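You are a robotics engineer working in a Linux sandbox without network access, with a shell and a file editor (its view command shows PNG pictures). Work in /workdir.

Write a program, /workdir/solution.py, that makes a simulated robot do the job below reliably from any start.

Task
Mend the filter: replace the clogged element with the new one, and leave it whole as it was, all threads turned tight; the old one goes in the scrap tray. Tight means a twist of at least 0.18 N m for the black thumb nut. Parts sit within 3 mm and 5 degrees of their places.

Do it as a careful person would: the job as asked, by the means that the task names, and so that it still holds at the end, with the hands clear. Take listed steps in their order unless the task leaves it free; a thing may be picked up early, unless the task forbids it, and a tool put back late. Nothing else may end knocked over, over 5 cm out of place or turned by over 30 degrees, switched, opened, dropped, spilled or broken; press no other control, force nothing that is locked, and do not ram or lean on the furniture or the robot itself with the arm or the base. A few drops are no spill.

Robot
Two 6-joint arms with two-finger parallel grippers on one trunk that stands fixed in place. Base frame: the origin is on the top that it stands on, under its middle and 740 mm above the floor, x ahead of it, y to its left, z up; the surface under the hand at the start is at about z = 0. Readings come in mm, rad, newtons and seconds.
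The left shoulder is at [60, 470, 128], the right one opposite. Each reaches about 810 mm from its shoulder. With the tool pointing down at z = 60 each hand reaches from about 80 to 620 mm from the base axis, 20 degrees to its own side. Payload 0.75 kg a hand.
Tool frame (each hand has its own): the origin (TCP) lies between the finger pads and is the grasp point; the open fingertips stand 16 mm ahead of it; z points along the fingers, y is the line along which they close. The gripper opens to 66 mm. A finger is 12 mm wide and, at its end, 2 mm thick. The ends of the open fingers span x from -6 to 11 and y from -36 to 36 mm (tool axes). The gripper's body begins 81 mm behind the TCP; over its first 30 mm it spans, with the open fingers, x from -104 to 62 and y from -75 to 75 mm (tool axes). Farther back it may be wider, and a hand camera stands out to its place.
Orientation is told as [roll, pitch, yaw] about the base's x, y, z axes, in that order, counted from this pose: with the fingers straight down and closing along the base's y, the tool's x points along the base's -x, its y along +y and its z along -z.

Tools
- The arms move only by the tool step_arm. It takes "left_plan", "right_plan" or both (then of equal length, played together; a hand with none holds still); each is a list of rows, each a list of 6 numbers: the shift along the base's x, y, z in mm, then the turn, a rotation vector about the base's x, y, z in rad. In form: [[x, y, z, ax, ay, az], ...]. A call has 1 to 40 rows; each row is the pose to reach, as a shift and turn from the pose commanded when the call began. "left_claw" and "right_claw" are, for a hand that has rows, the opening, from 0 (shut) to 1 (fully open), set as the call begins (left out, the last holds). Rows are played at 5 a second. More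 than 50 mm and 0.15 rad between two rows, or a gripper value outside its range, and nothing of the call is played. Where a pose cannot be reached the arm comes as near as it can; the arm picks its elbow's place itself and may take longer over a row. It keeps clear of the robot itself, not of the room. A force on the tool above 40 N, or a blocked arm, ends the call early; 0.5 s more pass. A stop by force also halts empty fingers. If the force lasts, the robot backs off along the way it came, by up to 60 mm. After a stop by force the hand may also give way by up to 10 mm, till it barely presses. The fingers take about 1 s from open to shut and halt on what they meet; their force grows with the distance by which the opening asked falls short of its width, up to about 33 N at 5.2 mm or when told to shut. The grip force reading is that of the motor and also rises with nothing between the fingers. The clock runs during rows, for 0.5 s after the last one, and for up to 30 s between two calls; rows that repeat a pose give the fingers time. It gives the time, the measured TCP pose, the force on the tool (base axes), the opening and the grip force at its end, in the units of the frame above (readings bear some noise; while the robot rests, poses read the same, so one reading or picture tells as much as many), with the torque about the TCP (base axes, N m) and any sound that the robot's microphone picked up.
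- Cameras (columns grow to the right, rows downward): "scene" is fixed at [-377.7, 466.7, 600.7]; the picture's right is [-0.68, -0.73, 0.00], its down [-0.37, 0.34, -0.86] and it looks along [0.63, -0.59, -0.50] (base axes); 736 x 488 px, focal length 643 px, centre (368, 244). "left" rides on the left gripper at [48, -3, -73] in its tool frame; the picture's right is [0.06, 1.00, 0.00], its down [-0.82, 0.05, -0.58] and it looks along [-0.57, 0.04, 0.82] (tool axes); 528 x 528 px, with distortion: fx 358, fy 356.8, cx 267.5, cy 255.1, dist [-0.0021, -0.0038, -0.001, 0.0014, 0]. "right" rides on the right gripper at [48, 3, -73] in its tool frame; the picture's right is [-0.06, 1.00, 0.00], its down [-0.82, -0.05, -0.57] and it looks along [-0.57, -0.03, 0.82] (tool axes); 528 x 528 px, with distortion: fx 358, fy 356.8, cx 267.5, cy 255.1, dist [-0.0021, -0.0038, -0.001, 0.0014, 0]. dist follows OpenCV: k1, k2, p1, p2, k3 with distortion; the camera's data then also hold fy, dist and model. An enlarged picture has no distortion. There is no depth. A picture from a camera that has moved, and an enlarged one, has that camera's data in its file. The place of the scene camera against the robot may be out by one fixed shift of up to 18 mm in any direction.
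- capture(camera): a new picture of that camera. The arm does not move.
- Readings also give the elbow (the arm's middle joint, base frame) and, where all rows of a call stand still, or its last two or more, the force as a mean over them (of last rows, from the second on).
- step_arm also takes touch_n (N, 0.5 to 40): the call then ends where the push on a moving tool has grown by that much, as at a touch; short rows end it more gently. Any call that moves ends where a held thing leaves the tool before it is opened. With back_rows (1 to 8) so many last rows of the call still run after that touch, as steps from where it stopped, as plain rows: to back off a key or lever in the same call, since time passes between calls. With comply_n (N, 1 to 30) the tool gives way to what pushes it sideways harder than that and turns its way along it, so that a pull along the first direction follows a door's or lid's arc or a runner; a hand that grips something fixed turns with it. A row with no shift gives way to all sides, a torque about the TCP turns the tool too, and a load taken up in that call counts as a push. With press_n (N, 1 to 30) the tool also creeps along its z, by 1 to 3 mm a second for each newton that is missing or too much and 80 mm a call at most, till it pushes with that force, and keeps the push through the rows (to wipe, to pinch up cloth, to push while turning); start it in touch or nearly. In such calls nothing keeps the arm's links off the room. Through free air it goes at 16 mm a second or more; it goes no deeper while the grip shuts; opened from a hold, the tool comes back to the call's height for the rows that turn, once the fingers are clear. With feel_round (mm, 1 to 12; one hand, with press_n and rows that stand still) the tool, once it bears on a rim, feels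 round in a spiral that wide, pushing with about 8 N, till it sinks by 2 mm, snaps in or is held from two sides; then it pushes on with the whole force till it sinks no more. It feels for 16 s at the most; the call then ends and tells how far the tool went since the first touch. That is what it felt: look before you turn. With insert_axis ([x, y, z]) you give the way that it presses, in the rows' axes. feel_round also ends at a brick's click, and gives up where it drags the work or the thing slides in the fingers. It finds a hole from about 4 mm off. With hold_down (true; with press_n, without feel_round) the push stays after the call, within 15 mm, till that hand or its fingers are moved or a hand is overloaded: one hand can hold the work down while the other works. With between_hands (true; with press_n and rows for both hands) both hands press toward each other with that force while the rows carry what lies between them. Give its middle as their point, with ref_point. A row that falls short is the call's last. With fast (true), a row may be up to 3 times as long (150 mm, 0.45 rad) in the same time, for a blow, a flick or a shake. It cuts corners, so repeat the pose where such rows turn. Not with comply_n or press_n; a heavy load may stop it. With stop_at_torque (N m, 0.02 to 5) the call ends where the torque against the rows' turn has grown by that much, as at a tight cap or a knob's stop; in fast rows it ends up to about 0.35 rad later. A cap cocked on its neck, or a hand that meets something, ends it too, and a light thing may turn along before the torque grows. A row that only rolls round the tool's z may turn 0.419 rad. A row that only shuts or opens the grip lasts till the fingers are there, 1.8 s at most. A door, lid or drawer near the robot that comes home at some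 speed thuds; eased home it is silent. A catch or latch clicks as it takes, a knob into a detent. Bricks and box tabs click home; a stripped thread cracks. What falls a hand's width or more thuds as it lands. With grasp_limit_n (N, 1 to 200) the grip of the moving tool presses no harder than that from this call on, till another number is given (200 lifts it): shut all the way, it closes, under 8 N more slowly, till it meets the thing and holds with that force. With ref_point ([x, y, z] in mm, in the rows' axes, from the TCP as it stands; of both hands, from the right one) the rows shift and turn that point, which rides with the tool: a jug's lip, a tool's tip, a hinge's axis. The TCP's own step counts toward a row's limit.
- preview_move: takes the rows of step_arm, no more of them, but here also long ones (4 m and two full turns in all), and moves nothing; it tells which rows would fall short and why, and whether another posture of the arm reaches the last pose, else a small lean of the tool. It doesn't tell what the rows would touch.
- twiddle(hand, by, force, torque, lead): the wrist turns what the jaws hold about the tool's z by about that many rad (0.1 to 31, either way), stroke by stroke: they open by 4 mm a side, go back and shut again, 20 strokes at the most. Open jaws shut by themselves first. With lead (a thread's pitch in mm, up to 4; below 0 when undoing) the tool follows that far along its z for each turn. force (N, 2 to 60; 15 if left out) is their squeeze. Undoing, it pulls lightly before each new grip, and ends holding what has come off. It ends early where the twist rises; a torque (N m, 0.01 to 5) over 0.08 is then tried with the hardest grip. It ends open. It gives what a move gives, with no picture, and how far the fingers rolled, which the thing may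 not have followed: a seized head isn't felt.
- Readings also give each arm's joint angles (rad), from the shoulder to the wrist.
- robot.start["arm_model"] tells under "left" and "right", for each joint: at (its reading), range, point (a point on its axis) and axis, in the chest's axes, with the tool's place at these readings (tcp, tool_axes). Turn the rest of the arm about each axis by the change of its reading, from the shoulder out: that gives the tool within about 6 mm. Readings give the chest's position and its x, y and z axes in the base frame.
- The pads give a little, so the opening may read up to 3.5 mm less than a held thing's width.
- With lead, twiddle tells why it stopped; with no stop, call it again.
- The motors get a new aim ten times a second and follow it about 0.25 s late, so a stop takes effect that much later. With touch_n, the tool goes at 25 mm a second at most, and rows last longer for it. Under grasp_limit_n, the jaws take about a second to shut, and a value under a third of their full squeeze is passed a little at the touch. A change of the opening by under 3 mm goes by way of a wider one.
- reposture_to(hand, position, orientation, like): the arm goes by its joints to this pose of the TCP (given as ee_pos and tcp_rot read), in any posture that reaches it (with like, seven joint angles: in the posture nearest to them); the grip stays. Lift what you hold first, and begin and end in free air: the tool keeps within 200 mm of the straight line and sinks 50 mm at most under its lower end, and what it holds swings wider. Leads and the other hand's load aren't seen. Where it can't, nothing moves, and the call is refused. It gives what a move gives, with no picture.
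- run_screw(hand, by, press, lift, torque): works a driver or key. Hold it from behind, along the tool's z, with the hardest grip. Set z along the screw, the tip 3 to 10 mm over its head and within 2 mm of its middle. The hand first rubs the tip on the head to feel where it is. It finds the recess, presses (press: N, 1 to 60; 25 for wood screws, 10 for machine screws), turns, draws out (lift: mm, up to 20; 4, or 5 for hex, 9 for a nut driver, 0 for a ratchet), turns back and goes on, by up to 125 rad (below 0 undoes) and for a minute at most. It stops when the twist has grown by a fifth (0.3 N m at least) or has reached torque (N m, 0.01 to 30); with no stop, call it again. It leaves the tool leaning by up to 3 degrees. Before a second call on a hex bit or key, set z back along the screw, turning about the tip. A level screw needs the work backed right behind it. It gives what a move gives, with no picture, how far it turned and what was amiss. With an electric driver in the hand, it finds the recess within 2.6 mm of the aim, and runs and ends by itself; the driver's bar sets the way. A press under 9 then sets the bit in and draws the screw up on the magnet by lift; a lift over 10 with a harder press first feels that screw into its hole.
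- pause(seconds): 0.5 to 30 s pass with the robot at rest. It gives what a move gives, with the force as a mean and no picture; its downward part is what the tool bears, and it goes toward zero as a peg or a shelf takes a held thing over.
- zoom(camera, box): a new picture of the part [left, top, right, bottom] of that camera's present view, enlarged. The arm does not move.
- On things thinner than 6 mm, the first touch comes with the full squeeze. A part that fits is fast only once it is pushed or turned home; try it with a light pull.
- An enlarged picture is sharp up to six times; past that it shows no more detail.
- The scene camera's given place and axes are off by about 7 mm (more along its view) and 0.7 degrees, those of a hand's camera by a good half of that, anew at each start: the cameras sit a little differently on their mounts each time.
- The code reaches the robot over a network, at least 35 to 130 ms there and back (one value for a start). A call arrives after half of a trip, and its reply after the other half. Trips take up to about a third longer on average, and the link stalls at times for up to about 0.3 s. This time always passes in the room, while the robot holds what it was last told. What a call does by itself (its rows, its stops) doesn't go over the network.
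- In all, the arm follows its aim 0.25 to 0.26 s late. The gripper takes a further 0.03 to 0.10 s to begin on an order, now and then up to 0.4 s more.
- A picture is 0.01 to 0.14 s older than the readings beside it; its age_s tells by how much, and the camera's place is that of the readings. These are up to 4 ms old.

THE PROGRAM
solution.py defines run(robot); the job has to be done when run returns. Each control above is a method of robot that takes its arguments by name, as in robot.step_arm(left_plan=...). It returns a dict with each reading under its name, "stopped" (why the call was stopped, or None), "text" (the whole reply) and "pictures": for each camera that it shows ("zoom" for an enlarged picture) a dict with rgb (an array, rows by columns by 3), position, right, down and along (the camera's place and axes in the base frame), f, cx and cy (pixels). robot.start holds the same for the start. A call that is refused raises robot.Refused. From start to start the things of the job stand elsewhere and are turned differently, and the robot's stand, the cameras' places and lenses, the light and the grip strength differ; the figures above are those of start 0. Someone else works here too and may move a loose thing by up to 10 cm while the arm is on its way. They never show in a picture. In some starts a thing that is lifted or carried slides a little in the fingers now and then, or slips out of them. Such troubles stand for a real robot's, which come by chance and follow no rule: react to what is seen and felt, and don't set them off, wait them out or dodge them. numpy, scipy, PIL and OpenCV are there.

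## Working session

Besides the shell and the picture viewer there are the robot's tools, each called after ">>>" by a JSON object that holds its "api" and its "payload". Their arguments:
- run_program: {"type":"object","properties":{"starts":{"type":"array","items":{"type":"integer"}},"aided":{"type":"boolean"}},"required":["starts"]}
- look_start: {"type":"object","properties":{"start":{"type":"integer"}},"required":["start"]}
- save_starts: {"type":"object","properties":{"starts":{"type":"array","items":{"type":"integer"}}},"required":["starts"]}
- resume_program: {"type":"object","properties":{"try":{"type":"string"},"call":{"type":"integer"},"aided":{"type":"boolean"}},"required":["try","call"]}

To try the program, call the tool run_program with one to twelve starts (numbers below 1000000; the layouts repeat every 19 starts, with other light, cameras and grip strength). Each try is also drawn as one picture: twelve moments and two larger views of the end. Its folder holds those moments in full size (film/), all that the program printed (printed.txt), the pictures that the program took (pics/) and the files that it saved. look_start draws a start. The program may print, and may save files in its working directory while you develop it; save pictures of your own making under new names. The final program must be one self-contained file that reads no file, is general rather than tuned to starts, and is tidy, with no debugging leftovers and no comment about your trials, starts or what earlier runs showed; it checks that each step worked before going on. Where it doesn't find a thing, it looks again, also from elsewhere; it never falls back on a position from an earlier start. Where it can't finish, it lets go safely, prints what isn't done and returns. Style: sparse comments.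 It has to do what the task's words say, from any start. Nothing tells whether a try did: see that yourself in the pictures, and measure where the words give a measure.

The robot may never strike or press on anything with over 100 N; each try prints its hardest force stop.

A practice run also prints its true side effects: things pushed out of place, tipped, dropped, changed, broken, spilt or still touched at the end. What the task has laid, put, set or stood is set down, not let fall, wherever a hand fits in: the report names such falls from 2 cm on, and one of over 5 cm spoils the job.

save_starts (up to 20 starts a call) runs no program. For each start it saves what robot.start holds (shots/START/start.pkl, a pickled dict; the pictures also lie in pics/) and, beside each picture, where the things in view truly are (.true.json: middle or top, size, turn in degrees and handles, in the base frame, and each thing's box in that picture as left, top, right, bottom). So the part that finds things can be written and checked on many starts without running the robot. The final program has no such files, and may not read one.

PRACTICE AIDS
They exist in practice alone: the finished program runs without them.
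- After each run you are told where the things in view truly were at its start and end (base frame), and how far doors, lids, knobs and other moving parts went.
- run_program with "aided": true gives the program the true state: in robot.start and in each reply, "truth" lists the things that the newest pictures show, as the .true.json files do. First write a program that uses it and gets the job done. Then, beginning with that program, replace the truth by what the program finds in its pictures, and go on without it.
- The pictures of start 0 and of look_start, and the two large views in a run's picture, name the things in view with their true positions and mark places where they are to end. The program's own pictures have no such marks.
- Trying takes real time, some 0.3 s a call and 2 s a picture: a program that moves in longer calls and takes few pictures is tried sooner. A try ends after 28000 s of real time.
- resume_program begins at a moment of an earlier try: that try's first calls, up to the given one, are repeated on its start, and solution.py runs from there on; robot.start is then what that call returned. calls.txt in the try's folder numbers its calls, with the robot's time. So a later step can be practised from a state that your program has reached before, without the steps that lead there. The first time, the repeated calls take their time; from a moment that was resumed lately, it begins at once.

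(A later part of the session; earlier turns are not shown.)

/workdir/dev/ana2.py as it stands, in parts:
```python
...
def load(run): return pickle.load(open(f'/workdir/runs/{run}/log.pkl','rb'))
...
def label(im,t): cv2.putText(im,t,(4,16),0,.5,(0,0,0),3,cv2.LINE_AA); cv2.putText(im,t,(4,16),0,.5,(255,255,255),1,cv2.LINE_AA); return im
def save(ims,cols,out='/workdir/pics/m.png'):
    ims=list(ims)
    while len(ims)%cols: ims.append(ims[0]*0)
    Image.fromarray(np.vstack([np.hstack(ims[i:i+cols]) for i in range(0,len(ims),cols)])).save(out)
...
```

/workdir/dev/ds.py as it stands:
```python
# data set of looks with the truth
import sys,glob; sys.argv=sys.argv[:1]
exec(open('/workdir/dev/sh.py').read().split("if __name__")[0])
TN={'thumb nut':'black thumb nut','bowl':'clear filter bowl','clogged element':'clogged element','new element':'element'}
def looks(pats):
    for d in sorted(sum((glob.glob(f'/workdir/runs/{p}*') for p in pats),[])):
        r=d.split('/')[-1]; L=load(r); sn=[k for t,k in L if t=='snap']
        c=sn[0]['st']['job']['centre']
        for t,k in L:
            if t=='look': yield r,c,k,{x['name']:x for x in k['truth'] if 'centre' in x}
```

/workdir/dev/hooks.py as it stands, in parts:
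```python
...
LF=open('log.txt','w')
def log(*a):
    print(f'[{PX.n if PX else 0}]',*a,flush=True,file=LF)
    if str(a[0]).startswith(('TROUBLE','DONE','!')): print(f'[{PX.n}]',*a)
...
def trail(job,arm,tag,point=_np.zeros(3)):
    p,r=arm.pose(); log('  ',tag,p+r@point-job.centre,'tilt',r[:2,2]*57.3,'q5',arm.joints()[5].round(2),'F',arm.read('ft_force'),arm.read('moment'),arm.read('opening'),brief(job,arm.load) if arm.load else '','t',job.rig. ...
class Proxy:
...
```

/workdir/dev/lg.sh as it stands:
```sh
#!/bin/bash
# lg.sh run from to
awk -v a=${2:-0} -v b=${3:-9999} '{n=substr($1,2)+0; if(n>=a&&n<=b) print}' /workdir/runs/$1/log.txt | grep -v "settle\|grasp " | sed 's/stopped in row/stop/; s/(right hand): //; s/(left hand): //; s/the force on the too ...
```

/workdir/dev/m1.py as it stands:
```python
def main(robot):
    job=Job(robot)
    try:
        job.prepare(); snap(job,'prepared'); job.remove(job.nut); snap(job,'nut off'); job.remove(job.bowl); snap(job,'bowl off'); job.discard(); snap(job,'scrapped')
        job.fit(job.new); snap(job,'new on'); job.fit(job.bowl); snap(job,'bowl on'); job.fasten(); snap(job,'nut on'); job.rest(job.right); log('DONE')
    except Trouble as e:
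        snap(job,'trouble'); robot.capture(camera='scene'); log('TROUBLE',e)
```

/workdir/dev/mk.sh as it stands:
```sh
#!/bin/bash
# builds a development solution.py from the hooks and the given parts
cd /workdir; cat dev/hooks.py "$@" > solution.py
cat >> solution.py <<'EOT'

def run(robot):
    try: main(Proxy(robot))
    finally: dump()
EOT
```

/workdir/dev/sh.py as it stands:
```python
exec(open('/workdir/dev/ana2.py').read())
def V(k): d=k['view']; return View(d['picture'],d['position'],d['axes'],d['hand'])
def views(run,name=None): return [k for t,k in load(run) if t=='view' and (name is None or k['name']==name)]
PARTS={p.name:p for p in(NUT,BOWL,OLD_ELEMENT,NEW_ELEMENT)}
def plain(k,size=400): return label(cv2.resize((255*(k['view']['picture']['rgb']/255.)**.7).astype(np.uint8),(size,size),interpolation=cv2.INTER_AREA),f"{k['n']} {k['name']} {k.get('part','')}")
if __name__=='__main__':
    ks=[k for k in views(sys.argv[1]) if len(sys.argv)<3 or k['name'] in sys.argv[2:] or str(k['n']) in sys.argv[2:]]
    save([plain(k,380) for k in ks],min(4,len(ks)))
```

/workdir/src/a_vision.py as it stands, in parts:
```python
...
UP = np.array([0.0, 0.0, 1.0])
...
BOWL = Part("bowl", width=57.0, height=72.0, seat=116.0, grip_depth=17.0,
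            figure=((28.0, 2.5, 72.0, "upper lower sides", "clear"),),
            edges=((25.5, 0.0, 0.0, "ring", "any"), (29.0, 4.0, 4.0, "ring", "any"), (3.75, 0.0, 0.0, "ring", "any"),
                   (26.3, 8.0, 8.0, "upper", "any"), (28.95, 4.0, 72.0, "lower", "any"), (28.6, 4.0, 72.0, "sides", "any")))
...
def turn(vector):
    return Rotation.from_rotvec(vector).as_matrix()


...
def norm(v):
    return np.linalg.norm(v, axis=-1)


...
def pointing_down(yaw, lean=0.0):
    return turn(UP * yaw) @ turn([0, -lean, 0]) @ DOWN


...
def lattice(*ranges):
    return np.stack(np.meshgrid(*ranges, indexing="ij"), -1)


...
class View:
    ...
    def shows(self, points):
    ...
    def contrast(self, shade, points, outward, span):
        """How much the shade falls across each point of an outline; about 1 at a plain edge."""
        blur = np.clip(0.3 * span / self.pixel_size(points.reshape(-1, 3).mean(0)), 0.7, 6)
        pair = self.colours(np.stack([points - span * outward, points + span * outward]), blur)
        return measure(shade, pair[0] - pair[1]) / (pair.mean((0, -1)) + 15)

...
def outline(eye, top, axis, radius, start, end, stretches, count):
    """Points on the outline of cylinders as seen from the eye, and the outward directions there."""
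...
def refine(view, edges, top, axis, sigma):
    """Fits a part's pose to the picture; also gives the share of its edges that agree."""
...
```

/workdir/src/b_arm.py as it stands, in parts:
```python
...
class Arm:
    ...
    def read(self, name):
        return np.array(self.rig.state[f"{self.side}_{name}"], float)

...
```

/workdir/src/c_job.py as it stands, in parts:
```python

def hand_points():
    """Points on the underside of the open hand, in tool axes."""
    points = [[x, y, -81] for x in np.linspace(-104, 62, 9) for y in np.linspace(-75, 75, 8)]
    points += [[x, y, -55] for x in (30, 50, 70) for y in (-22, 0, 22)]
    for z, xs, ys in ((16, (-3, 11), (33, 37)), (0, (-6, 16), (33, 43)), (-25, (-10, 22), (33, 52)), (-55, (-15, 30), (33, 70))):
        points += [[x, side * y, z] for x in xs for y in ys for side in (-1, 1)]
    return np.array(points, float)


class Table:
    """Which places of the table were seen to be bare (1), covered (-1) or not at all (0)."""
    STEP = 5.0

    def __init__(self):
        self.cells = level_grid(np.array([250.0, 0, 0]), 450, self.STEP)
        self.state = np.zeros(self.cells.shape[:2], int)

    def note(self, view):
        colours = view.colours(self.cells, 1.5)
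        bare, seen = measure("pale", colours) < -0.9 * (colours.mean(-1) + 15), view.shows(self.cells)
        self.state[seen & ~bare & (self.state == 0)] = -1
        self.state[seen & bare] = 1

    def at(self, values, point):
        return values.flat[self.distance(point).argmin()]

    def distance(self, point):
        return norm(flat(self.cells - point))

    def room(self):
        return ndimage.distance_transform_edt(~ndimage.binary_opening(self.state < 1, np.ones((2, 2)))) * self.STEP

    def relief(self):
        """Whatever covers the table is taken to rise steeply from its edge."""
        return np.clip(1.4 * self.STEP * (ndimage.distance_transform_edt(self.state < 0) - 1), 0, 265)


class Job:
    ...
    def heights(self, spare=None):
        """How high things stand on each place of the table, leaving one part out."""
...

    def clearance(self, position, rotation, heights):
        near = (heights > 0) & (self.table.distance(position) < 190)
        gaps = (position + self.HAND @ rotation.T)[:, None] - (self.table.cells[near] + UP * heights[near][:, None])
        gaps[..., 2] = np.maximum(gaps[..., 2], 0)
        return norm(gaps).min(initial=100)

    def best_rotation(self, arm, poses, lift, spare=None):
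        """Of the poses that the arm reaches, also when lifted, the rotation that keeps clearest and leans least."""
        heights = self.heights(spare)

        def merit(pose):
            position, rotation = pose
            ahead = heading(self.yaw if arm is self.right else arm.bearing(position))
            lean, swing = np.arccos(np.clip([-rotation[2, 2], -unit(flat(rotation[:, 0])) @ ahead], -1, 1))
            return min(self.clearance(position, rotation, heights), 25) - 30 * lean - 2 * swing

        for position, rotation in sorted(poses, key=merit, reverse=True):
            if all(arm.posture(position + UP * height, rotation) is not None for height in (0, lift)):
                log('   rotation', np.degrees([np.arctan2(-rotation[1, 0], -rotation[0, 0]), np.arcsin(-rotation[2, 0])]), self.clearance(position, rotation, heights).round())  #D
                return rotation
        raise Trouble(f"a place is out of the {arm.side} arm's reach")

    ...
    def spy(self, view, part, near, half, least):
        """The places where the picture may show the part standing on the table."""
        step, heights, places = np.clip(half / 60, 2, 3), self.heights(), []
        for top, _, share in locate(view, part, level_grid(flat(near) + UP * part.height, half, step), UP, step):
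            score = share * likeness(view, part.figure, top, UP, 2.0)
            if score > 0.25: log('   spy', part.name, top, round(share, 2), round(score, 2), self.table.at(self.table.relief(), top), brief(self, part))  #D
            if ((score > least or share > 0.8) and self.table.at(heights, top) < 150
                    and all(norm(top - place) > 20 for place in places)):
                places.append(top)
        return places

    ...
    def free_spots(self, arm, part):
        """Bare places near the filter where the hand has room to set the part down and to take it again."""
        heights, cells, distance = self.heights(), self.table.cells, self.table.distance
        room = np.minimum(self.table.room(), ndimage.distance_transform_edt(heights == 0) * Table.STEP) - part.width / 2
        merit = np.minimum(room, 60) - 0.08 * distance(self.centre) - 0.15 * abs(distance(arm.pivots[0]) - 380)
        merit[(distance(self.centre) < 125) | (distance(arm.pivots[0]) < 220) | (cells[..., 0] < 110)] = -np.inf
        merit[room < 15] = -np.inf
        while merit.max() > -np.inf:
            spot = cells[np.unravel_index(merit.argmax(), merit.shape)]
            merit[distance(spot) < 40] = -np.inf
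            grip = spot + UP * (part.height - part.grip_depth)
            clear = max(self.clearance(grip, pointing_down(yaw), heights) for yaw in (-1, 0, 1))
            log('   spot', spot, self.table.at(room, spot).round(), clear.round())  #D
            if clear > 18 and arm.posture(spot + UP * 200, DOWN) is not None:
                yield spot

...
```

```bash
cd /workdir; dev/lg.sh 025_start3 76 165 | cut -c1-190; echo; dev/lg.sh 025_start9 112 170 | grep -i "tray\|down\|rotation\|load\|>>"
```

```text
[81] load thumb nut [(array([ 1.2 , -0.06, 0.98]), array([-0.97, 0.47]), np.float64(0.84))] T[114 -91 97] tilt 1 yaw -165.0
[83] >> step_arm {'touch_n': 8} -> stop 10 touch
[84] down [0.34 0.47 2.68] T[117 -94 10] tilt 1 yaw -166.0
[90] spy thumb nut [119.58 -95.73 17.31] 0.85 0.78 0.0 T[117 -94 10] tilt 0 yaw -166.0
[90] spy thumb nut [125.66 -95.62 18.85] 0.55 0.25 0.0 T[117 -94 10] tilt 0 yaw -166.0
[90] spy thumb nut [ 123.35 -101.48 20.92] 0.49 0.25 0.0 T[117 -94 10] tilt 0 yaw -166.0
[90] === stage nut off
[90] rotation [-1.33 -0. ] 38.0
[92] filter 4 [-0.38 0.25 -0. ] [0.04 0.05 0.02] 0.02
[93] pinpoint bowl [(array([ -0.28, 0.01, 115.61]), np.float64(0.74))] T[ 255 -110 80] tilt 0 yaw -90.0
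[93] rotation [-1.33 -0. ] 38.0
[95] pinpoint bowl [(array([ 0.03, 0.36, 115.83]), np.float64(0.69))] T[ 255 -110 80] tilt 0 yaw -90.0
[97] pinpoint bowl [(array([ -0.93, 0.76, 116.08]), np.float64(0.8))] T[ 255 -110 80] tilt 0 yaw -90.0
[101] spot [ 370. -270. 0.] 60.0 56.0
[101] rotation [-1.33 -0.2 ] 58.0
[105] load bowl [(array([ 3.6 , -0.21, -17.33]), array([ 0.31, -0.08]), np.float64(0.82))] T[ 373 -270 129] tilt 1 yaw -90.0
[107] >> step_arm {'touch_n': 8} -> stop 12 touch
[108] down [-0.31 0.1 -1.04] T[ 371 -269 36] tilt 0 yaw -91.0
[113] spy bowl [ 370.91 -273.46 69.42] 0.84 0.75 0.0 T[ 371 -269 36] tilt 0 yaw -91.0
[113] === stage bowl off
[114] rotation [-76.33 22.92] 32.0
[117] mark clogged element [(array([-0.41, 0.04, -0.22]), np.float64(0.89))]
[117] filter 4 [-3.18 1.13 1.6 ] [-0.15 -0.41 -0.55] 0.08
[117] rotation [-76.33 22.92] 32.0
[119] mark clogged element [(array([-0.12, 0.02, -0.01]), np.float64(0.9))]
[119] filter 3 [ 0.33 0.05 -0.09] [ 0.04 -0.09 0.22] 0.0
[122] tray [161.67 73.33 28. ] 0.94 False [[173.0, 78.0, 4.0]]
[124] tray [167. 71. 28.] 0.96 0.96 [[173.0, 78.0, 4.0]]
[124] rotation [-76.33 22.92] 32.0
[126] filter 3 [0.12 0.16 0.06] [ 0.02 0.02 -0.18] 0.13
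[127] pinpoint clogged element [(array([ -0.04, 0.16, 106.96]), np.float64(0.91))] T[ 255 -110 79] tilt 0 yaw -90.0
[127] rotation [-76.33 22.92] 32.0
[130] pinpoint clogged element [(array([ 1.77, 0.96, 106.42]), np.float64(0.87))] T[ 255 -110 79] tilt 0 yaw -90.0
[134] pinpoint clogged element [(array([ 1.8 , 1.05, 106.7 ]), np.float64(0.89))] T[ 255 -110 79] tilt 0 yaw -90.0
[138] rotation [-61.27 22.97] 1.0
[142] tray [182.86 60. 28. ] 0.4 0.4 [[173.0, 78.0, 4.0]]
[143] load clogged element [(array([-1.27, 0.14, -9.59]), array([-22.22, -0.34]), np.float64(0.97))] T[167 73 120] tilt 0 yaw -75.0
[145] >> step_arm {'touch_n': 8} -> stop 11 touch
[146] down [-0.48 -2.97 0.09] T[166 70 32] tilt 0 yaw -76.0
[152] spy clogged element [160.98 65.56 59.64] 0.87 0.87 66.08214556237385 T[166 70 32] tilt 0 yaw -76.0
[153] tray [168. 69. 28.] 0.8 0.8 [[173.0, 76.0, 4.0]]
[154] === stage scrapped
[156] spy new element [ 267.59 -251.14 55.71] 0.81 0.77 12.798989873223332 T[ 267 -247 28] tilt 0 yaw 132.0
[156] rotation [-1.33 -0. ] 30.0
[159] pinpoint new element [(array([ 265.84, -248.63, 55.32]), np.float64(0.93))] T[ 267 -247 28] tilt 0 yaw 132.0
[163] pinpoint new element [(array([ 265.41, -248.03, 55.32]), np.float64(0.97))] T[ 267 -247 28] tilt 0 yaw 132.0

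[112] down [-1.88 0.62 -0.64] T[ 430 -393 36] tilt 0 yaw -90.0
[118] rotation [-76.16 22.92] 32.0
[120] rotation [-76.16 22.92] 32.0
[125] tray [195. 97.5 28. ] 0.86 False [[190.0, 107.0, 4.0]]
[127] tray [200. 95. 28.] 0.97 0.97 [[190.0, 107.0, 4.0]]
[127] rotation [-76.16 22.92] 32.0
[130] rotation [-76.16 22.92] 32.0
[147] rotation [-91.1 22.89] 2.0
[151] tray [200. 77.5 28. ] 0.45 0.44 [[190.0, 107.0, 4.0]]
[152] load clogged element [(array([ -2. , 0.09, -11.66]), array([-22.28, -0.14]), np.float64(0.98))] T[192 106 116] tilt 0 yaw -105.0
[154] >> step_arm {'touch_n': 8} -> stop 10 touch
[155] down [ 0.17 -4.06 0.59] T[190 100 32] tilt 0 yaw -106.0
[163] tray [201.67 93.33 28. ] 0.78 0.78 [[192.0, 104.0, 4.0]]
[166] rotation [103.84 -0. ] 11.0
```

```bash
cd /workdir; python - <<'EOF'
s=open('src/c_job.py').read()
a=s.index('def hand_points'); b=s.index('class Table')
s=s[:a]+'''def hand_points():
    """Points on the underside of the hand's body with its camera, and on its open fingers, in tool axes."""
    body = [lattice(np.linspace(-104, 62, 9), np.linspace(-75, 75, 8), [-81]), lattice([30, 50, 70], [-22, 0, 22], [-55])]
    fingers = [lattice(xs, [-y, -33, 33, y], [z])
               for z, xs, y in ((16, (-3, 11), 37), (0, (-6, 16), 43), (-25, (-10, 22), 52), (-55, (-15, 30), 70))]
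    return [np.vstack([points.reshape(-1, 3) for points in group]) for group in (body, fingers)]


'''+s[b:]
a=s.index('    def clearance('); b=s.index('    def best_rotation')
s=s[:a]+'''    def crowding(self, position, rotation, heights):
        """By how much the hand's body and its fingers fall short of a safe distance from things."""
        near, short = (heights > 0) & (self.table.distance(position) < 190), 0
        for points in self.HAND:
            gaps = (position + points @ rotation.T)[:, None] - (self.table.cells[near] + UP * heights[near][:, None])
            gaps[..., 2] = np.maximum(gaps[..., 2], 0)
            short += 25 - norm(gaps).min(initial=25)
        return short

'''+s[b:]
s=s.replace('''        def merit(pose):''','''        def cost(pose):''').replace('''            return min(self.clearance(position, rotation, heights), 25) - 30 * lean - 2 * swing''','''            return self.crowding(position, rotation, heights) + 30 * lean + 2 * swing''').replace("sorted(poses, key=merit, reverse=True)","sorted(poses, key=cost)").replace("self.clearance(position, rotation, heights).round())  #D","self.crowding(position, rotation, heights).round())  #D")
s=s.replace('''            clear = max(self.clearance(grip, pointing_down(yaw), heights) for yaw in (-1, 0, 1))
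            log('   spot', spot, self.table.at(room, spot).round(), clear.round())  #D
            if clear > 18 and''','''            crowding = min(self.crowding(grip, pointing_down(yaw), heights) for yaw in (-1, 0, 1))
            log('   spot', spot, self.table.at(room, spot).round(), crowding.round())  #D
            if crowding < 7 and''')
s=s.replace("if score > 0.25: log('   spy'","if score > 0.33: log('   spy'")
open('src/c_job.py','w').write(s)
s=open('dev/hooks.py').read()
s=s.replace("def log(*a):\n","""def _f(x):
    if isinstance(x,(list,tuple)): return ' '.join(map(_f,x))
    if isinstance(x,(float,_np.floating)): return f'{x:.2f}'
    if isinstance(x,_np.ndarray) and x.ndim==1: return '['+' '.join(f'{v:.1f}' for v in x)+']'
    return str(x)
def log(*a):
    a=[_f(x) for x in a]
""").replace("arm.read('moment'),","_f(list(arm.read('moment'))),")
open('dev/hooks.py','w').write(s)
EOF
dev/mk.sh src/a_vision.py src/b_arm.py src/c_job.py dev/m1.py; python -c "import ast;ast.parse(open('solution.py').read())"
```

```text
(no output)
```

>>> {"api": "run_program", "payload": {"starts": [24,30,21,27,33,36,39,42,45,48,51,54], "aided": true}}

```text
start 24: the program ran to its end; ended at 539 s after 295 calls; force stops 0; side effects: none; picture: runs/026_start24/film.png
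truly, at the start (base frame, mm): element middle [150.0, -251.0, 28.0], turned -115.0 degrees; clear filter bowl middle [155.0, -110.0, 80.0], turned -90.0 degrees; black thumb nut middle [155.0, -110.0, 126.0], turned -90.0 degrees; clogged element middle [155.0, -110.0, 79.0], turned -90.0 degrees; scrap tray top [295.0, 54.0, 4.0], turned -119.0 degrees; medium yellow-capped cup middle [333.0, 525.0, 84.0], turned 95.0 degrees; small yellow-capped cup middle [361.0, 460.0, 79.0], turned 169.0 degrees; large blue-capped cup middle [357.0, 590.0, 88.0], turned -50.0 degrees; large yellow-capped cup middle [329.0, 660.0, 88.0], turned -53.0 degrees; medium yellow-capped cup middle [359.0, 725.0, 84.0], turned 58.0 degrees; filter leaflet middle [469.0, -272.0, 133.0], turned -89.0 degrees
truly, at the end (base frame, mm): element middle [155.0, -109.0, 79.0], turned -115.0 degrees; clear filter bowl middle [155.0, -110.0, 80.0], turned -154.0 degrees; black thumb nut middle [155.0, -110.0, 125.0], turned 105.0 degrees; clogged element middle [288.0, 45.0, 32.0], turned -75.0 degrees; scrap tray top [297.0, 51.0, 4.0], turned -119.0 degrees; filter leaflet middle [469.0, -272.0, 133.0], turned -89.0 degrees; scrap tray middle [297.0, 51.0, 18.0], turned -119.0 degrees
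[295] DONE

start 30: the program ran to its end; ended at 601 s after 302 calls; force stops 0; side effects: none; picture: runs/026_start30/film.png
truly, at the start (base frame, mm): element middle [190.0, -194.0, 28.0], turned -127.0 degrees; clear filter bowl middle [255.0, -110.0, 80.0], turned -90.0 degrees; black thumb nut middle [255.0, -110.0, 126.0], turned -90.0 degrees; clogged element middle [255.0, -110.0, 79.0], turned -90.0 degrees; scrap tray top [290.0, 87.0, 4.0], turned -69.0 degrees; medium yellow-capped cup middle [433.0, 525.0, 84.0], turned 95.0 degrees; small yellow-capped cup middle [461.0, 460.0, 79.0], turned 169.0 degrees; large blue-capped cup middle [457.0, 590.0, 88.0], turned -50.0 degrees; large yellow-capped cup middle [429.0, 660.0, 88.0], turned -53.0 degrees; filter leaflet middle [585.0, -146.0, 133.0], turned -106.0 degrees
truly, at the end (base frame, mm): element middle [255.0, -109.0, 79.0], turned 7.0 degrees; clear filter bowl middle [255.0, -110.0, 80.0], turned -90.0 degrees; black thumb nut middle [255.0, -110.0, 125.0], turned 61.0 degrees; clogged element middle [295.0, 82.0, 32.0], turned -75.0 degrees; scrap tray middle [293.0, 84.0, 18.0], turned -69.0 degrees; filter leaflet middle [585.0, -146.0, 133.0], turned -106.0 degrees
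[302] DONE

start 21: the program ran to its end; ended at 573 s after 303 calls; force stops 0; side effects: none; picture: runs/026_start21/film.png
truly, at the start (base frame, mm): element middle [302.0, 32.0, 28.0], turned 51.0 degrees; clear filter bowl middle [255.0, -60.0, 80.0], turned -90.0 degrees; black thumb nut middle [255.0, -60.0, 126.0], turned -90.0 degrees; clogged element middle [255.0, -60.0, 79.0], turned -90.0 degrees; scrap tray top [254.0, 190.0, 4.0], turned -75.0 degrees; scrap tray middle [254.0, 190.0, 18.0], turned -75.0 degrees; filter leaflet middle [565.0, -43.0, 133.0], turned -71.0 degrees; small yellow-capped cup middle [461.0, 510.0, 79.0], turned 169.0 degrees
truly, at the end (base frame, mm): element middle [255.0, -60.0, 79.0], turned -8.0 degrees; clear filter bowl middle [255.0, -60.0, 80.0], turned -90.0 degrees; black thumb nut middle [255.0, -60.0, 125.0], turned 158.0 degrees; clogged element middle [248.0, 178.0, 32.0], turned -91.0 degrees; scrap tray top [256.0, 187.0, 4.0], turned -75.0 degrees; scrap tray middle [256.0, 187.0, 18.0], turned -75.0 degrees
[303] DONE

start 27: the program ran to its end; ended at 606 s after 359 calls; force stops 0; side effects: none; picture: runs/026_start27/film.png
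truly, at the start (base frame, mm): element middle [230.0, -185.0, 28.0], turned -32.0 degrees; clear filter bowl middle [205.0, -10.0, 80.0], turned -90.0 degrees; black thumb nut middle [205.0, -10.0, 126.0], turned -90.0 degrees; clogged element middle [205.0, -10.0, 79.0], turned -90.0 degrees; scrap tray top [274.0, 211.0, 4.0], turned -77.0 degrees; scrap tray middle [274.0, 211.0, 18.0], turned -77.0 degrees; filter leaflet middle [493.0, 46.0, 133.0], turned -90.0 degrees
truly, at the end (base frame, mm): element middle [204.0, -11.0, 79.0], turned -30.0 degrees; clear filter bowl middle [205.0, -11.0, 80.0], turned -90.0 degrees; black thumb nut middle [205.0, -10.0, 125.0], turned 12.0 degrees; clogged element middle [277.0, 211.0, 32.0], turned -60.0 degrees; scrap tray top [275.0, 211.0, 4.0], turned -77.0 degrees; scrap tray middle [275.0, 211.0, 18.0], turned -77.0 degrees; filter leaflet middle [493.0, 46.0, 133.0], turned -90.0 degrees
[198] ! trouble the bowl is no longer in its place T[ 306 -286   36] tilt 0 yaw -90.0
Looking again: the bowl is no longer in its place.
[214] ! trouble the bowl sits badly in the fingers T[204 -10 178] tilt 1 yaw -90.0
Looking again: the bowl sits badly in the fingers.
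[217] ! slid bowl [0.4 -0.4 5.1] [0.7 -0.2]
[282] ! thread missed
[359] DONE

start 33: the program ran to its end; ended at 582 s after 322 calls; force stops 0; side effects: none; picture: runs/026_start33/film.png
truly, at the start (base frame, mm): element middle [176.0, -206.0, 28.0], turned 66.0 degrees; clear filter bowl middle [155.0, -10.0, 80.0], turned -90.0 degrees; black thumb nut middle [155.0, -10.0, 126.0], turned -90.0 degrees; clogged element middle [155.0, -10.0, 79.0], turned -90.0 degrees; scrap tray top [100.0, 205.0, 4.0], turned -106.0 degrees; filter leaflet middle [448.0, -87.0, 133.0], turned -71.0 degrees; scrap tray middle [100.0, 205.0, 18.0], turned -106.0 degrees
truly, at the end (base frame, mm): element middle [155.0, -11.0, 79.0], turned 65.0 degrees; clear filter bowl middle [155.0, -11.0, 80.0], turned -91.0 degrees; black thumb nut middle [155.0, -10.0, 125.0], turned 122.0 degrees; clogged element middle [100.0, 202.0, 32.0], turned -91.0 degrees; scrap tray top [101.0, 202.0, 4.0], turned -106.0 degrees; scrap tray middle [101.0, 202.0, 18.0], turned -106.0 degrees; filter leaflet middle [448.0, -87.0, 133.0], turned -71.0 degrees
[215] ! slid bowl [-0.9 0.1 5.8] [-0.8 0.3]
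[322] DONE

start 36: the program ran to its end; ended at 563 s after 301 calls; force stops 0; side effects: none; picture: runs/026_start36/film.png
truly, at the start (base frame, mm): element middle [169.0, -256.0, 28.0], turned 32.0 degrees; clear filter bowl middle [205.0, -10.0, 80.0], turned -90.0 degrees; black thumb nut middle [205.0, -10.0, 126.0], turned -90.0 degrees; clogged element middle [205.0, -10.0, 79.0], turned -90.0 degrees; scrap tray top [103.0, 213.0, 4.0], turned -87.0 degrees; filter leaflet middle [492.0, 58.0, 133.0], turned -97.0 degrees; scrap tray middle [103.0, 213.0, 18.0], turned -87.0 degrees
truly, at the end (base frame, mm): element middle [205.0, -11.0, 79.0], turned 32.0 degrees; clear filter bowl middle [206.0, -10.0, 80.0], turned -90.0 degrees; black thumb nut middle [205.0, -10.0, 125.0], turned 103.0 degrees; clogged element middle [110.0, 212.0, 32.0], turned -90.0 degrees; scrap tray top [103.0, 214.0, 4.0], turned -87.0 degrees; small yellow-capped cup middle [411.0, 560.0, 79.0], turned 169.0 degrees; scrap tray middle [103.0, 214.0, 18.0], turned -87.0 degrees; medium yellow-capped cup middle [383.0, 625.0, 84.0], turned 95.0 degrees; filter leaflet middle [492.0, 58.0, 133.0], turned -97.0 degrees; large blue-capped cup middle [407.0, 690.0, 88.0], turned -50.0 degrees
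[111] ! slid bowl [-1.4 -0.4 7.4] [-2.1 -0.2]
[301] DONE

start 39: the program ran to its end; ended at 581 s after 299 calls; force stops 0; side effects: none; picture: runs/026_start39/film.png
truly, at the start (base frame, mm): element middle [192.0, -146.0, 28.0], turned -69.0 degrees; clear filter bowl middle [155.0, -10.0, 80.0], turned -90.0 degrees; black thumb nut middle [155.0, -10.0, 126.0], turned -90.0 degrees; clogged element middle [155.0, -10.0, 79.0], turned -90.0 degrees; scrap tray top [84.0, 151.0, 4.0], turned -99.0 degrees; filter leaflet middle [410.0, -22.0, 133.0], turned -85.0 degrees; scrap tray middle [84.0, 151.0, 18.0], turned -99.0 degrees
truly, at the end (base frame, mm): element middle [154.0, -11.0, 79.0], turned -69.0 degrees; clear filter bowl middle [155.0, -10.0, 80.0], turned -90.0 degrees; black thumb nut middle [155.0, -10.0, 125.0], turned -177.0 degrees; clogged element middle [92.0, 145.0, 32.0], turned -90.0 degrees; scrap tray top [84.0, 149.0, 4.0], turned -99.0 degrees; scrap tray middle [84.0, 149.0, 18.0], turned -99.0 degrees; filter leaflet middle [410.0, -22.0, 133.0], turned -85.0 degrees
[299] DONE

start 42: the program ran to its end; ended at 566 s after 315 calls; force stops 0; side effects: none; picture: runs/026_start42/film.png
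truly, at the start (base frame, mm): element middle [78.0, -103.0, 28.0], turned 148.0 degrees; clear filter bowl middle [155.0, -10.0, 80.0], turned -90.0 degrees; black thumb nut middle [155.0, -10.0, 126.0], turned -90.0 degrees; clogged element middle [155.0, -10.0, 79.0], turned -90.0 degrees; scrap tray top [223.0, 170.0, 4.0], turned -81.0 degrees; filter leaflet middle [374.0, -148.0, 133.0], turned -91.0 degrees; scrap tray middle [223.0, 170.0, 18.0], turned -81.0 degrees
truly, at the end (base frame, mm): element middle [155.0, -11.0, 79.0], turned -77.0 degrees; clear filter bowl middle [155.0, -10.0, 80.0], turned -89.0 degrees; black thumb nut middle [155.0, -10.0, 125.0], turned 149.0 degrees; clogged element middle [225.0, 169.0, 32.0], turned -60.0 degrees; scrap tray top [222.0, 170.0, 4.0], turned -81.0 degrees; filter leaflet middle [431.0, -165.0, 133.0], turned -93.0 degrees; scrap tray middle [222.0, 170.0, 18.0], turned -81.0 degrees
[315] DONE

start 45: the program ran to its end; ended at 626 s after 338 calls; force stops 0; side effects: none; picture: runs/026_start45/film.png
truly, at the start (base frame, mm): element middle [129.0, -159.0, 28.0], turned 80.0 degrees; clear filter bowl middle [155.0, -60.0, 80.0], turned -90.0 degrees; black thumb nut middle [155.0, -60.0, 126.0], turned -90.0 degrees; clogged element middle [155.0, -60.0, 79.0], turned -90.0 degrees; small yellow-capped cup middle [361.0, 510.0, 79.0], turned 169.0 degrees; medium yellow-capped cup middle [333.0, 575.0, 84.0], turned 95.0 degrees; large blue-capped cup middle [357.0, 640.0, 88.0], turned -50.0 degrees; filter leaflet middle [469.0, -97.0, 133.0], turned -106.0 degrees
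truly, at the end (base frame, mm): element middle [155.0, -61.0, 79.0], turned -152.0 degrees; clear filter bowl middle [155.0, -60.0, 80.0], turned -90.0 degrees; black thumb nut middle [155.0, -60.0, 125.0], turned 164.0 degrees; clogged element middle [125.0, 133.0, 32.0], turned -120.0 degrees; scrap tray top [116.0, 130.0, 4.0], turned -90.0 degrees; small yellow-capped cup middle [361.0, 510.0, 79.0], turned 169.0 degrees; medium yellow-capped cup middle [333.0, 575.0, 84.0], turned 95.0 degrees; large blue-capped cup middle [357.0, 640.0, 88.0], turned -50.0 degrees; filter leaflet middle [469.0, -97.0, 133.0], turned -106.0 degrees; scrap tray middle [116.0, 130.0, 18.0], turned -90.0 degrees
[232] ! trouble the thumb nut is no longer in its place T[ 307 -186   10] tilt 0 yaw -103.0
Looking again: the thumb nut is no longer in its place.
[252] ! trouble the thumb nut sits badly in the fingers T[158 -63 157] tilt 1 yaw -103.0
Looking again: the thumb nut sits badly in the fingers.
[338] DONE

start 48: the program ran to its end; ended at 591 s after 290 calls; force stops 0; side effects: none; picture: runs/026_start48/film.png
truly, at the start (base frame, mm): element middle [88.0, -216.0, 28.0], turned -130.0 degrees; clear filter bowl middle [205.0, -10.0, 80.0], turned -90.0 degrees; black thumb nut middle [205.0, -10.0, 126.0], turned -90.0 degrees; clogged element middle [205.0, -10.0, 79.0], turned -90.0 degrees; scrap tray top [92.0, 180.0, 4.0], turned -79.0 degrees; filter leaflet middle [472.0, -160.0, 133.0], turned -82.0 degrees; scrap tray middle [92.0, 180.0, 18.0], turned -79.0 degrees
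truly, at the end (base frame, mm): element middle [206.0, -9.0, 79.0], turned -159.0 degrees; clear filter bowl middle [205.0, -10.0, 80.0], turned -90.0 degrees; black thumb nut middle [205.0, -10.0, 125.0], turned 83.0 degrees; clogged element middle [97.0, 180.0, 32.0], turned -90.0 degrees; scrap tray top [92.0, 179.0, 4.0], turned -78.0 degrees; filter leaflet middle [472.0, -160.0, 133.0], turned -82.0 degrees; scrap tray middle [92.0, 179.0, 18.0], turned -78.0 degrees
[290] DONE

start 51: the program ran to its end; ended at 539 s after 299 calls; force stops 0; side effects: none; picture: runs/026_start51/film.png
truly, at the start (base frame, mm): element middle [224.0, -284.0, 28.0], turned -67.0 degrees; clear filter bowl middle [205.0, -60.0, 80.0], turned -90.0 degrees; black thumb nut middle [205.0, -60.0, 126.0], turned -90.0 degrees; clogged element middle [205.0, -60.0, 79.0], turned -90.0 degrees; scrap tray top [222.0, 147.0, 4.0], turned -85.0 degrees; filter leaflet middle [476.0, -199.0, 133.0], turned -89.0 degrees; scrap tray middle [222.0, 147.0, 18.0], turned -85.0 degrees
truly, at the end (base frame, mm): element middle [204.0, -60.0, 79.0], turned -67.0 degrees; clear filter bowl middle [205.0, -60.0, 80.0], turned -90.0 degrees; black thumb nut middle [205.0, -60.0, 125.0], turned 83.0 degrees; clogged element middle [224.0, 141.0, 32.0], turned -91.0 degrees; scrap tray top [222.0, 146.0, 4.0], turned -85.0 degrees; filter leaflet middle [476.0, -199.0, 133.0], turned -89.0 degrees; scrap tray middle [222.0, 146.0, 18.0], turned -85.0 degrees
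[299] DONE

start 54: the program ran to its end; ended at 561 s after 305 calls; force stops 0; side effects: none; picture: runs/026_start54/film.png
truly, at the start (base frame, mm): element middle [316.0, -290.0, 28.0], turned -47.0 degrees; clear filter bowl middle [255.0, -10.0, 80.0], turned -90.0 degrees; black thumb nut middle [255.0, -10.0, 126.0], turned -90.0 degrees; clogged element middle [255.0, -10.0, 79.0], turned -90.0 degrees; scrap tray top [274.0, 223.0, 4.0], turned -121.0 degrees; scrap tray middle [274.0, 223.0, 18.0], turned -121.0 degrees; filter leaflet middle [505.0, 67.0, 133.0], turned -88.0 degrees
truly, at the end (base frame, mm): element middle [255.0, -10.0, 79.0], turned -47.0 degrees; clear filter bowl middle [254.0, -10.0, 80.0], turned -90.0 degrees; black thumb nut middle [255.0, -10.0, 125.0], turned 81.0 degrees; clogged element middle [281.0, 224.0, 32.0], turned -60.0 degrees; scrap tray top [275.0, 221.0, 4.0], turned -121.0 degrees; scrap tray middle [275.0, 221.0, 18.0], turned -121.0 degrees; filter leaflet middle [505.0, 67.0, 133.0], turned -88.0 degrees
[305] DONE
```

```bash
cd /workdir; cat > dev/moved.py <<'EOF'
import pickle,sys,glob,numpy as np
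np.set_printoptions(suppress=True,precision=0)
for d in sorted(sum((glob.glob(f'/workdir/runs/{p}*') for p in sys.argv[1:]),[])):
    last={}
    for t,k in pickle.load(open(d+'/log.pkl','rb')):
        if 'res' not in k: continue
        s=k['res']
        if 'right_ee_pos' in s: hands=[np.array(s[a+'_ee_pos']) for a in('left','right')]; held=[s[a+'_opening']<60 for a in('left','right')]
        for x in s.get('truth',[]):
            if 'centre' not in x or 'cup' in x['name']: continue
            c=np.array(x['centre']); n=x['name']
            if n in last and np.linalg.norm(c-last[n][0])>6 and not last[n][2] and not any(h and np.linalg.norm(p-c)<60 for p,h in zip(hands,held)):
                print(d[14:],n,last[n][1],k['n'],last[n][0],'->',c,'tilt',x['tilt'],'hands',hands)
            last[n]=(c,k['n'],any(h and np.linalg.norm(p-c)<60 for p,h in zip(hands,held)))
EOF
python dev/moved.py 026; dev/lg.sh 026_start27 194 222;  dev/lg.sh 026_start27 274 290; dev/lg.sh 026_start45 230 256
```

```text
026_start27 clear filter bowl 195 196 [ 337. -217.   36.] -> [ 312. -273.   36.] tilt 0 hands [array([261., 346., 294.]), array([ 337., -212.,  106.])]
026_start27 clear filter bowl 196 197 [ 312. -273.   36.] -> [ 306. -286.   36.] tilt 0 hands [array([261., 346., 294.]), array([ 340., -212.,  100.])]
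026_start42 filter leaflet 10 11 [ 374. -148.  133.] -> [ 431. -165.  133.] tilt 0 hands [array([259., 351., 285.]), array([ 438., -169.,  210.])]
026_start45 black thumb nut 230 231 [ 260. -149.   10.] -> [ 306. -185.   10.] tilt 0 hands [array([268., 355., 296.]), array([ 260., -141.,   50.])]
[195] spy bowl [338.2 -207.8 73.4] 0.78 0.62 0.00 T[ 337 -217 36] tilt 0 yaw -89.0
[195] rotation [2.1 -0.0] 0.00
[198] pinpoint bowl [357.1 -192.9 76.1] 0.09 T[ 306 -286 36] tilt 0 yaw -90.0
[198] ! trouble the bowl is no longer in its place T[ 306 -286 36] tilt 0 yaw -90.0
[201] spy bowl [309.4 -278.3 72.0] 0.80 0.65 0.00 T[ 306 -286 36] tilt 0 yaw -90.0
[201] rotation [2.1 -0.0] 0.00
[204] pinpoint bowl [309.8 -278.8 75.8] 0.86 T[ 306 -286 36] tilt 0 yaw -90.0
[206] pinpoint bowl [310.4 -279.1 75.5] 0.86 T[ 306 -286 36] tilt 0 yaw -90.0
[213] filter 3 [0.1 -0.6 0.0] [-0.1 -0.0 0.0] 0.01
[214] load bowl [3.9 -0.3 -12.3] [-2.4 0.5] 0.50 T[204 -10 178] tilt 1 yaw -90.0
[214] ! trouble the bowl sits badly in the fingers T[204 -10 178] tilt 1 yaw -90.0
[214] spot [330.0 -205.0 0.0] 60.00 0.00
[214] rotation [2.1 -0.0] 0.00
[217] load bowl [3.8 -0.4 -12.0] [0.7 -0.2] 0.83 T[ 328 -213 116] tilt 1 yaw -90.0
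[217] ! slid bowl [0.4 -0.4 5.1] [0.7 -0.2]
[219] >> step_arm {'touch_n': 8} -> stop 10 touch
[220] down [1.7 -0.4 2.3] T[ 328 -213 36] tilt 1 yaw -90.0
[277] aimed [0.1 0.1 130.2] tilt [0.4 -0.4] q5 -2.60 F [-0.5 -2.4 -3.5] 0.22 -0.14 -0.01 27.9 T[204 -12 139] tilt 1 yaw 40.0 t 445.80
[278] >> step_arm {'touch_n': 10} -> stop 5 touch
[279] touched 129.7 [-0.2 0.6 147.9] tilt [0.3 -0.2] q5 -2.60 F [-0.8 -3.0 -2.6] 0.23 -0.15 0.01 27.9 T[204 -11 138] tilt 1 yaw 40.0 t 448.10
[281] turned [-0.0 1.1 144.8] tilt [0.4 -0.0] q5 2.60 F [0.2 3.4 -1.8] -0.14 0.11 -0.02 27.9 T[205 -11 133] tilt 3 yaw 102.0 t 452.30
[282] pulled [-0.0 1.0 149.2] tilt [0.4 -0.1] q5 2.61 F [0.5 1.3 -4.1] 0.23 -0.09 0.06 27.9 T[205 -11 137] tilt 3 yaw 102.0 t 453.50
[282] ! thread missed
[285] filter 4 [0.0 0.1 -0.2] [-0.0 -0.0 0.0] 0.03
[286] load thumb nut [-0.2 -0.3 1.8] [-2.5 0.3] 0.85 T[205 -9 158] tilt 2 yaw 180.0
[232] pinpoint thumb nut [278.0 -157.7 20.9] 0.32 T[ 307 -186 10] tilt 0 yaw -103.0
[232] ! trouble the thumb nut is no longer in its place T[ 307 -186 10] tilt 0 yaw -103.0
[235] spy thumb nut [308.3 -176.8 19.8] 0.90 0.88 0.00 T[ 307 -186 10] tilt 0 yaw -103.0
[235] rotation [1.9 11.5] 0.00
[238] pinpoint thumb nut [307.0 -180.6 19.1] 0.87 T[ 307 -186 10] tilt 0 yaw -103.0
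[243] pinpoint thumb nut [306.3 -180.7 19.3] 0.82 T[ 307 -186 10] tilt 0 yaw -103.0
[251] filter 2 [-0.5 -0.6 -0.2] [-0.1 0.1 0.0] 0.01
[252] load thumb nut [1.1 0.1 -0.8] [-11.2 1.2] 0.80 T[158 -63 157] tilt 1 yaw -103.0
[252] ! trouble the thumb nut sits badly in the fingers T[158 -63 157] tilt 1 yaw -103.0
[252] spot [260.0 -145.0 0.0] 60.00 0.00
[252] rotation [46.8 11.3] 1.00
[255] load thumb nut [1.1 0.1 -0.8] [-11.3 1.3] 0.80 T[ 261 -151 97] tilt 1 yaw -44.0
```

```bash
cd /workdir; dev/lg.sh 026_start42 0 30; grep -h "nut?" runs/026_*/log.txt | head -30; python - <<'EOF'
exec(open('/workdir/dev/sh.py').read().split("if __name__")[0])
ims=[]
for r,ns in(('026_start42',(8,12,14)),('026_start27',(214,))):
    for t,k in load(r):
        if t=='look' and k['n'] in ns: ims.append(label(cv2.resize(k['view']['picture']['rgb'],(420,420)),f"{r} {k['n']}"))
save(ims,4)
EOF
```

```text
[3] mount left [-4.1 1.6 0.5] 0.99
[6] mount right [-0.1 1.1 0.3] 0.88
[8] nut? [192.5 -22.5 135.0] 0.67
[10] screws 2
[10] nut? [442.5 -170.0 135.0] 0.65
[12] screws 0
[14] nut? [147.5 -7.5 135.0] 1.00
[16] mark thumb nut [-0.3 0.3 -0.0] 0.79
[16] filter 5 [2.1 -1.9 2.2] [0.6 1.8 3.0] 0.06
[16] filter at [152.2 -10.2 0.0] 3.00
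[20] spy new element [79.0 -105.5 57.7] 0.85 0.53 0.00 T[ 78 -103 28] tilt 0 yaw 148.0
[26] === stage prepared
[26] rotation [3.0 -0.0] 0.00
[28] filter 4 [-0.4 -0.1 0.1] [0.0 0.1 -0.1] 0.06
[29] pinpoint thumb nut [0.6 -0.2 132.9] 0.76 T[155 -10 126] tilt 0 yaw -90.0
[8] nut? [247.5 -57.5 135.0] 0.97
[8] nut? [205.0 10.0 135.0] 0.62
[10] nut? [352.5 -135.0 135.0] 0.59
[12] nut? [147.5 -127.5 135.0] 0.99
[8] nut? [210.0 -2.5 135.0] 1.00
[8] nut? [252.5 -107.5 135.0] 0.96
[8] nut? [325.0 2.5 135.0] 0.63
[8] nut? [432.5 -10.0 135.0] 0.62
[10] nut? [155.0 -17.5 135.0] 1.00
[8] nut? [210.0 -17.5 135.0] 0.99
[8] nut? [357.5 -30.0 135.0] 0.70
[8] nut? [210.0 -35.0 135.0] 0.64
[12] nut? [160.0 -12.5 135.0] 1.00
[8] nut? [192.5 -22.5 135.0] 0.67
[10] nut? [442.5 -170.0 135.0] 0.65
[14] nut? [147.5 -7.5 135.0] 1.00
[8] nut? [417.5 -70.0 135.0] 0.77
[8] nut? [415.0 42.5 135.0] 0.77
[10] nut? [160.0 -50.0 135.0] 1.00
[8] nut? [212.5 -22.5 135.0] 1.00
[8] nut? [210.0 -55.0 135.0] 0.96
[8] nut? [255.0 -15.0 135.0] 0.97
```

View /workdir/pics/m.png

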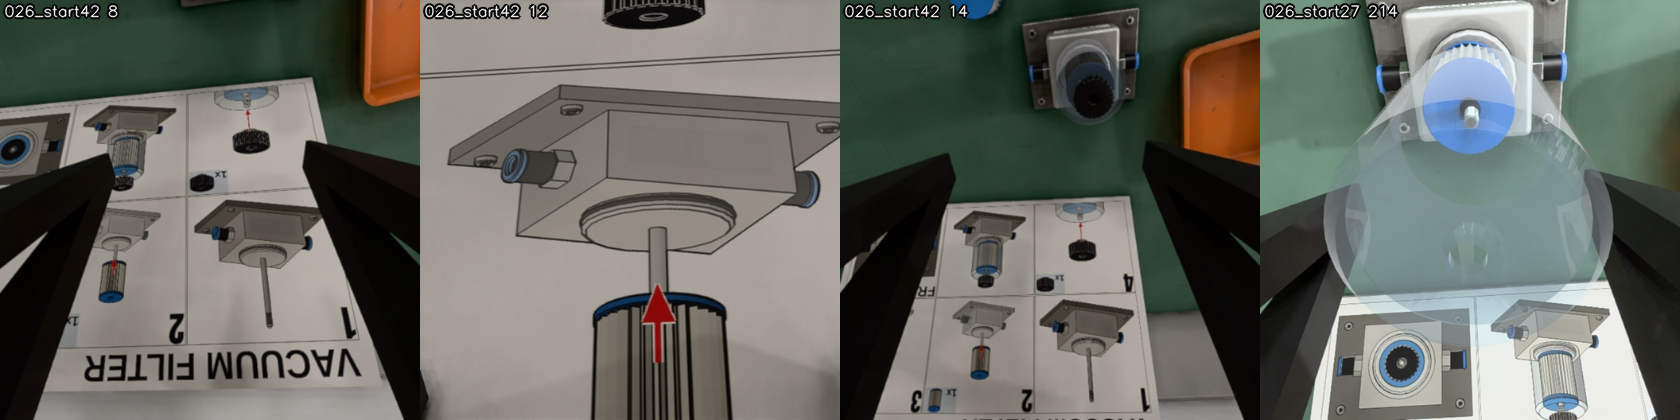

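```bash
cd /workdir; cat > dev/t5.py <<'EOF'
exec(open('/workdir/dev/ds.py').read())
np.set_printoptions(precision=1)
data=[]
for d in sorted(glob.glob('/workdir/runs/026*')):
    for k in views(d.split('/')[-1],'load'):
        if k['part']=='bowl' and k['top'][2]>190: data.append((d[-7:],k))
def lk(view, figure, tops, axes, span, n):
    scores = []
    for *cylinder, shade in figure:
        points, outward = outline(view.position, tops, axes, *cylinder, n)
        seen = view.shows(points)
        score = np.clip(view.contrast(shade, points, outward, span), -0.5, 1)
        scores.append((score * seen).sum(-1) / np.maximum(seen.sum(-1), 0.8 * seen.shape[-1]))
    return np.mean(scores, 0)
def search(v,part,top,axis,count,span,w,n):
    p,R,op=v.hand
    tops=top+lattice(np.arange(-4,5),[0],np.arange(-6,23))[...,None,:]@R.T; axes=turn(np.arange(-3,4)[:,None]*.05*R[:,1])@axis
    tops, axes = (a.reshape(-1, 3) for a in np.broadcast_arrays(tops, axes))
    score=lk(v,part.edges,tops,axes,span,n); out=[]
    for i in range(count):
        b=score.argmax(); out.append(refine(v,part.edges,tops[b],axes[b],[2,2,2,.03,.03,.03]))
        score[norm(tops-tops[b])+w*norm(axes-axes[b])<4]=0
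    return out
ref=[max(search(V(k),BOWL,k['top'],k['axis'],20,.7,30,12),key=lambda f:f[2]) for _,k in data]
print(len(data),[round(r[2],2) for r in ref])
for span,w,n in ((.9,0,8),(.9,40,8),(.6,40,8),(.6,0,16),(.4,40,16),(.6,40,16)):
    rng=np.random.default_rng(0); ranks=[]
    for (r,k),(t0,a0,s0) in zip(data,ref):
        v=V(k); R=v.hand[1]
        for i in range(3):
            f=search(v,BOWL,t0+R@[rng.uniform(-2,2),rng.uniform(-.4,.4),-rng.uniform(-2,12)],turn(R[:,1]*rng.uniform(-.08,.08))@a0,8,span,w,n)
            ranks.append(([j for j,q in enumerate(f) if q[2]>s0-.06 and norm(q[0]-t0)<1.5]+[8])[0])
    print(span,w,n,np.bincount(ranks,minlength=9),flush=True)
EOF
time python dev/t5.py
```

```text
13 [np.float64(0.84), np.float64(0.84), np.float64(0.75), np.float64(0.78), np.float64(0.75), np.float64(0.8), np.float64(0.82), np.float64(0.76), np.float64(0.8), np.float64(0.85), np.float64(0.75), np.float64(0.82), np.float64(0.79)]
0.9 0 8 [35  1  0  0  0  0  0  0  3]
0.9 40 8 [35  4  0  0  0  0  0  0  0]
0.6 40 8 [37  0  1  1  0  0  0  0  0]
0.6 0 16 [39  0  0  0  0  0  0  0  0]
0.4 40 16 [38  0  1  0  0  0  0  0  0]
0.6 40 16 [39  0  0  0  0  0  0  0  0]
real	2m43.268s
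user	2m27.204s
sys	0m0.376s
```

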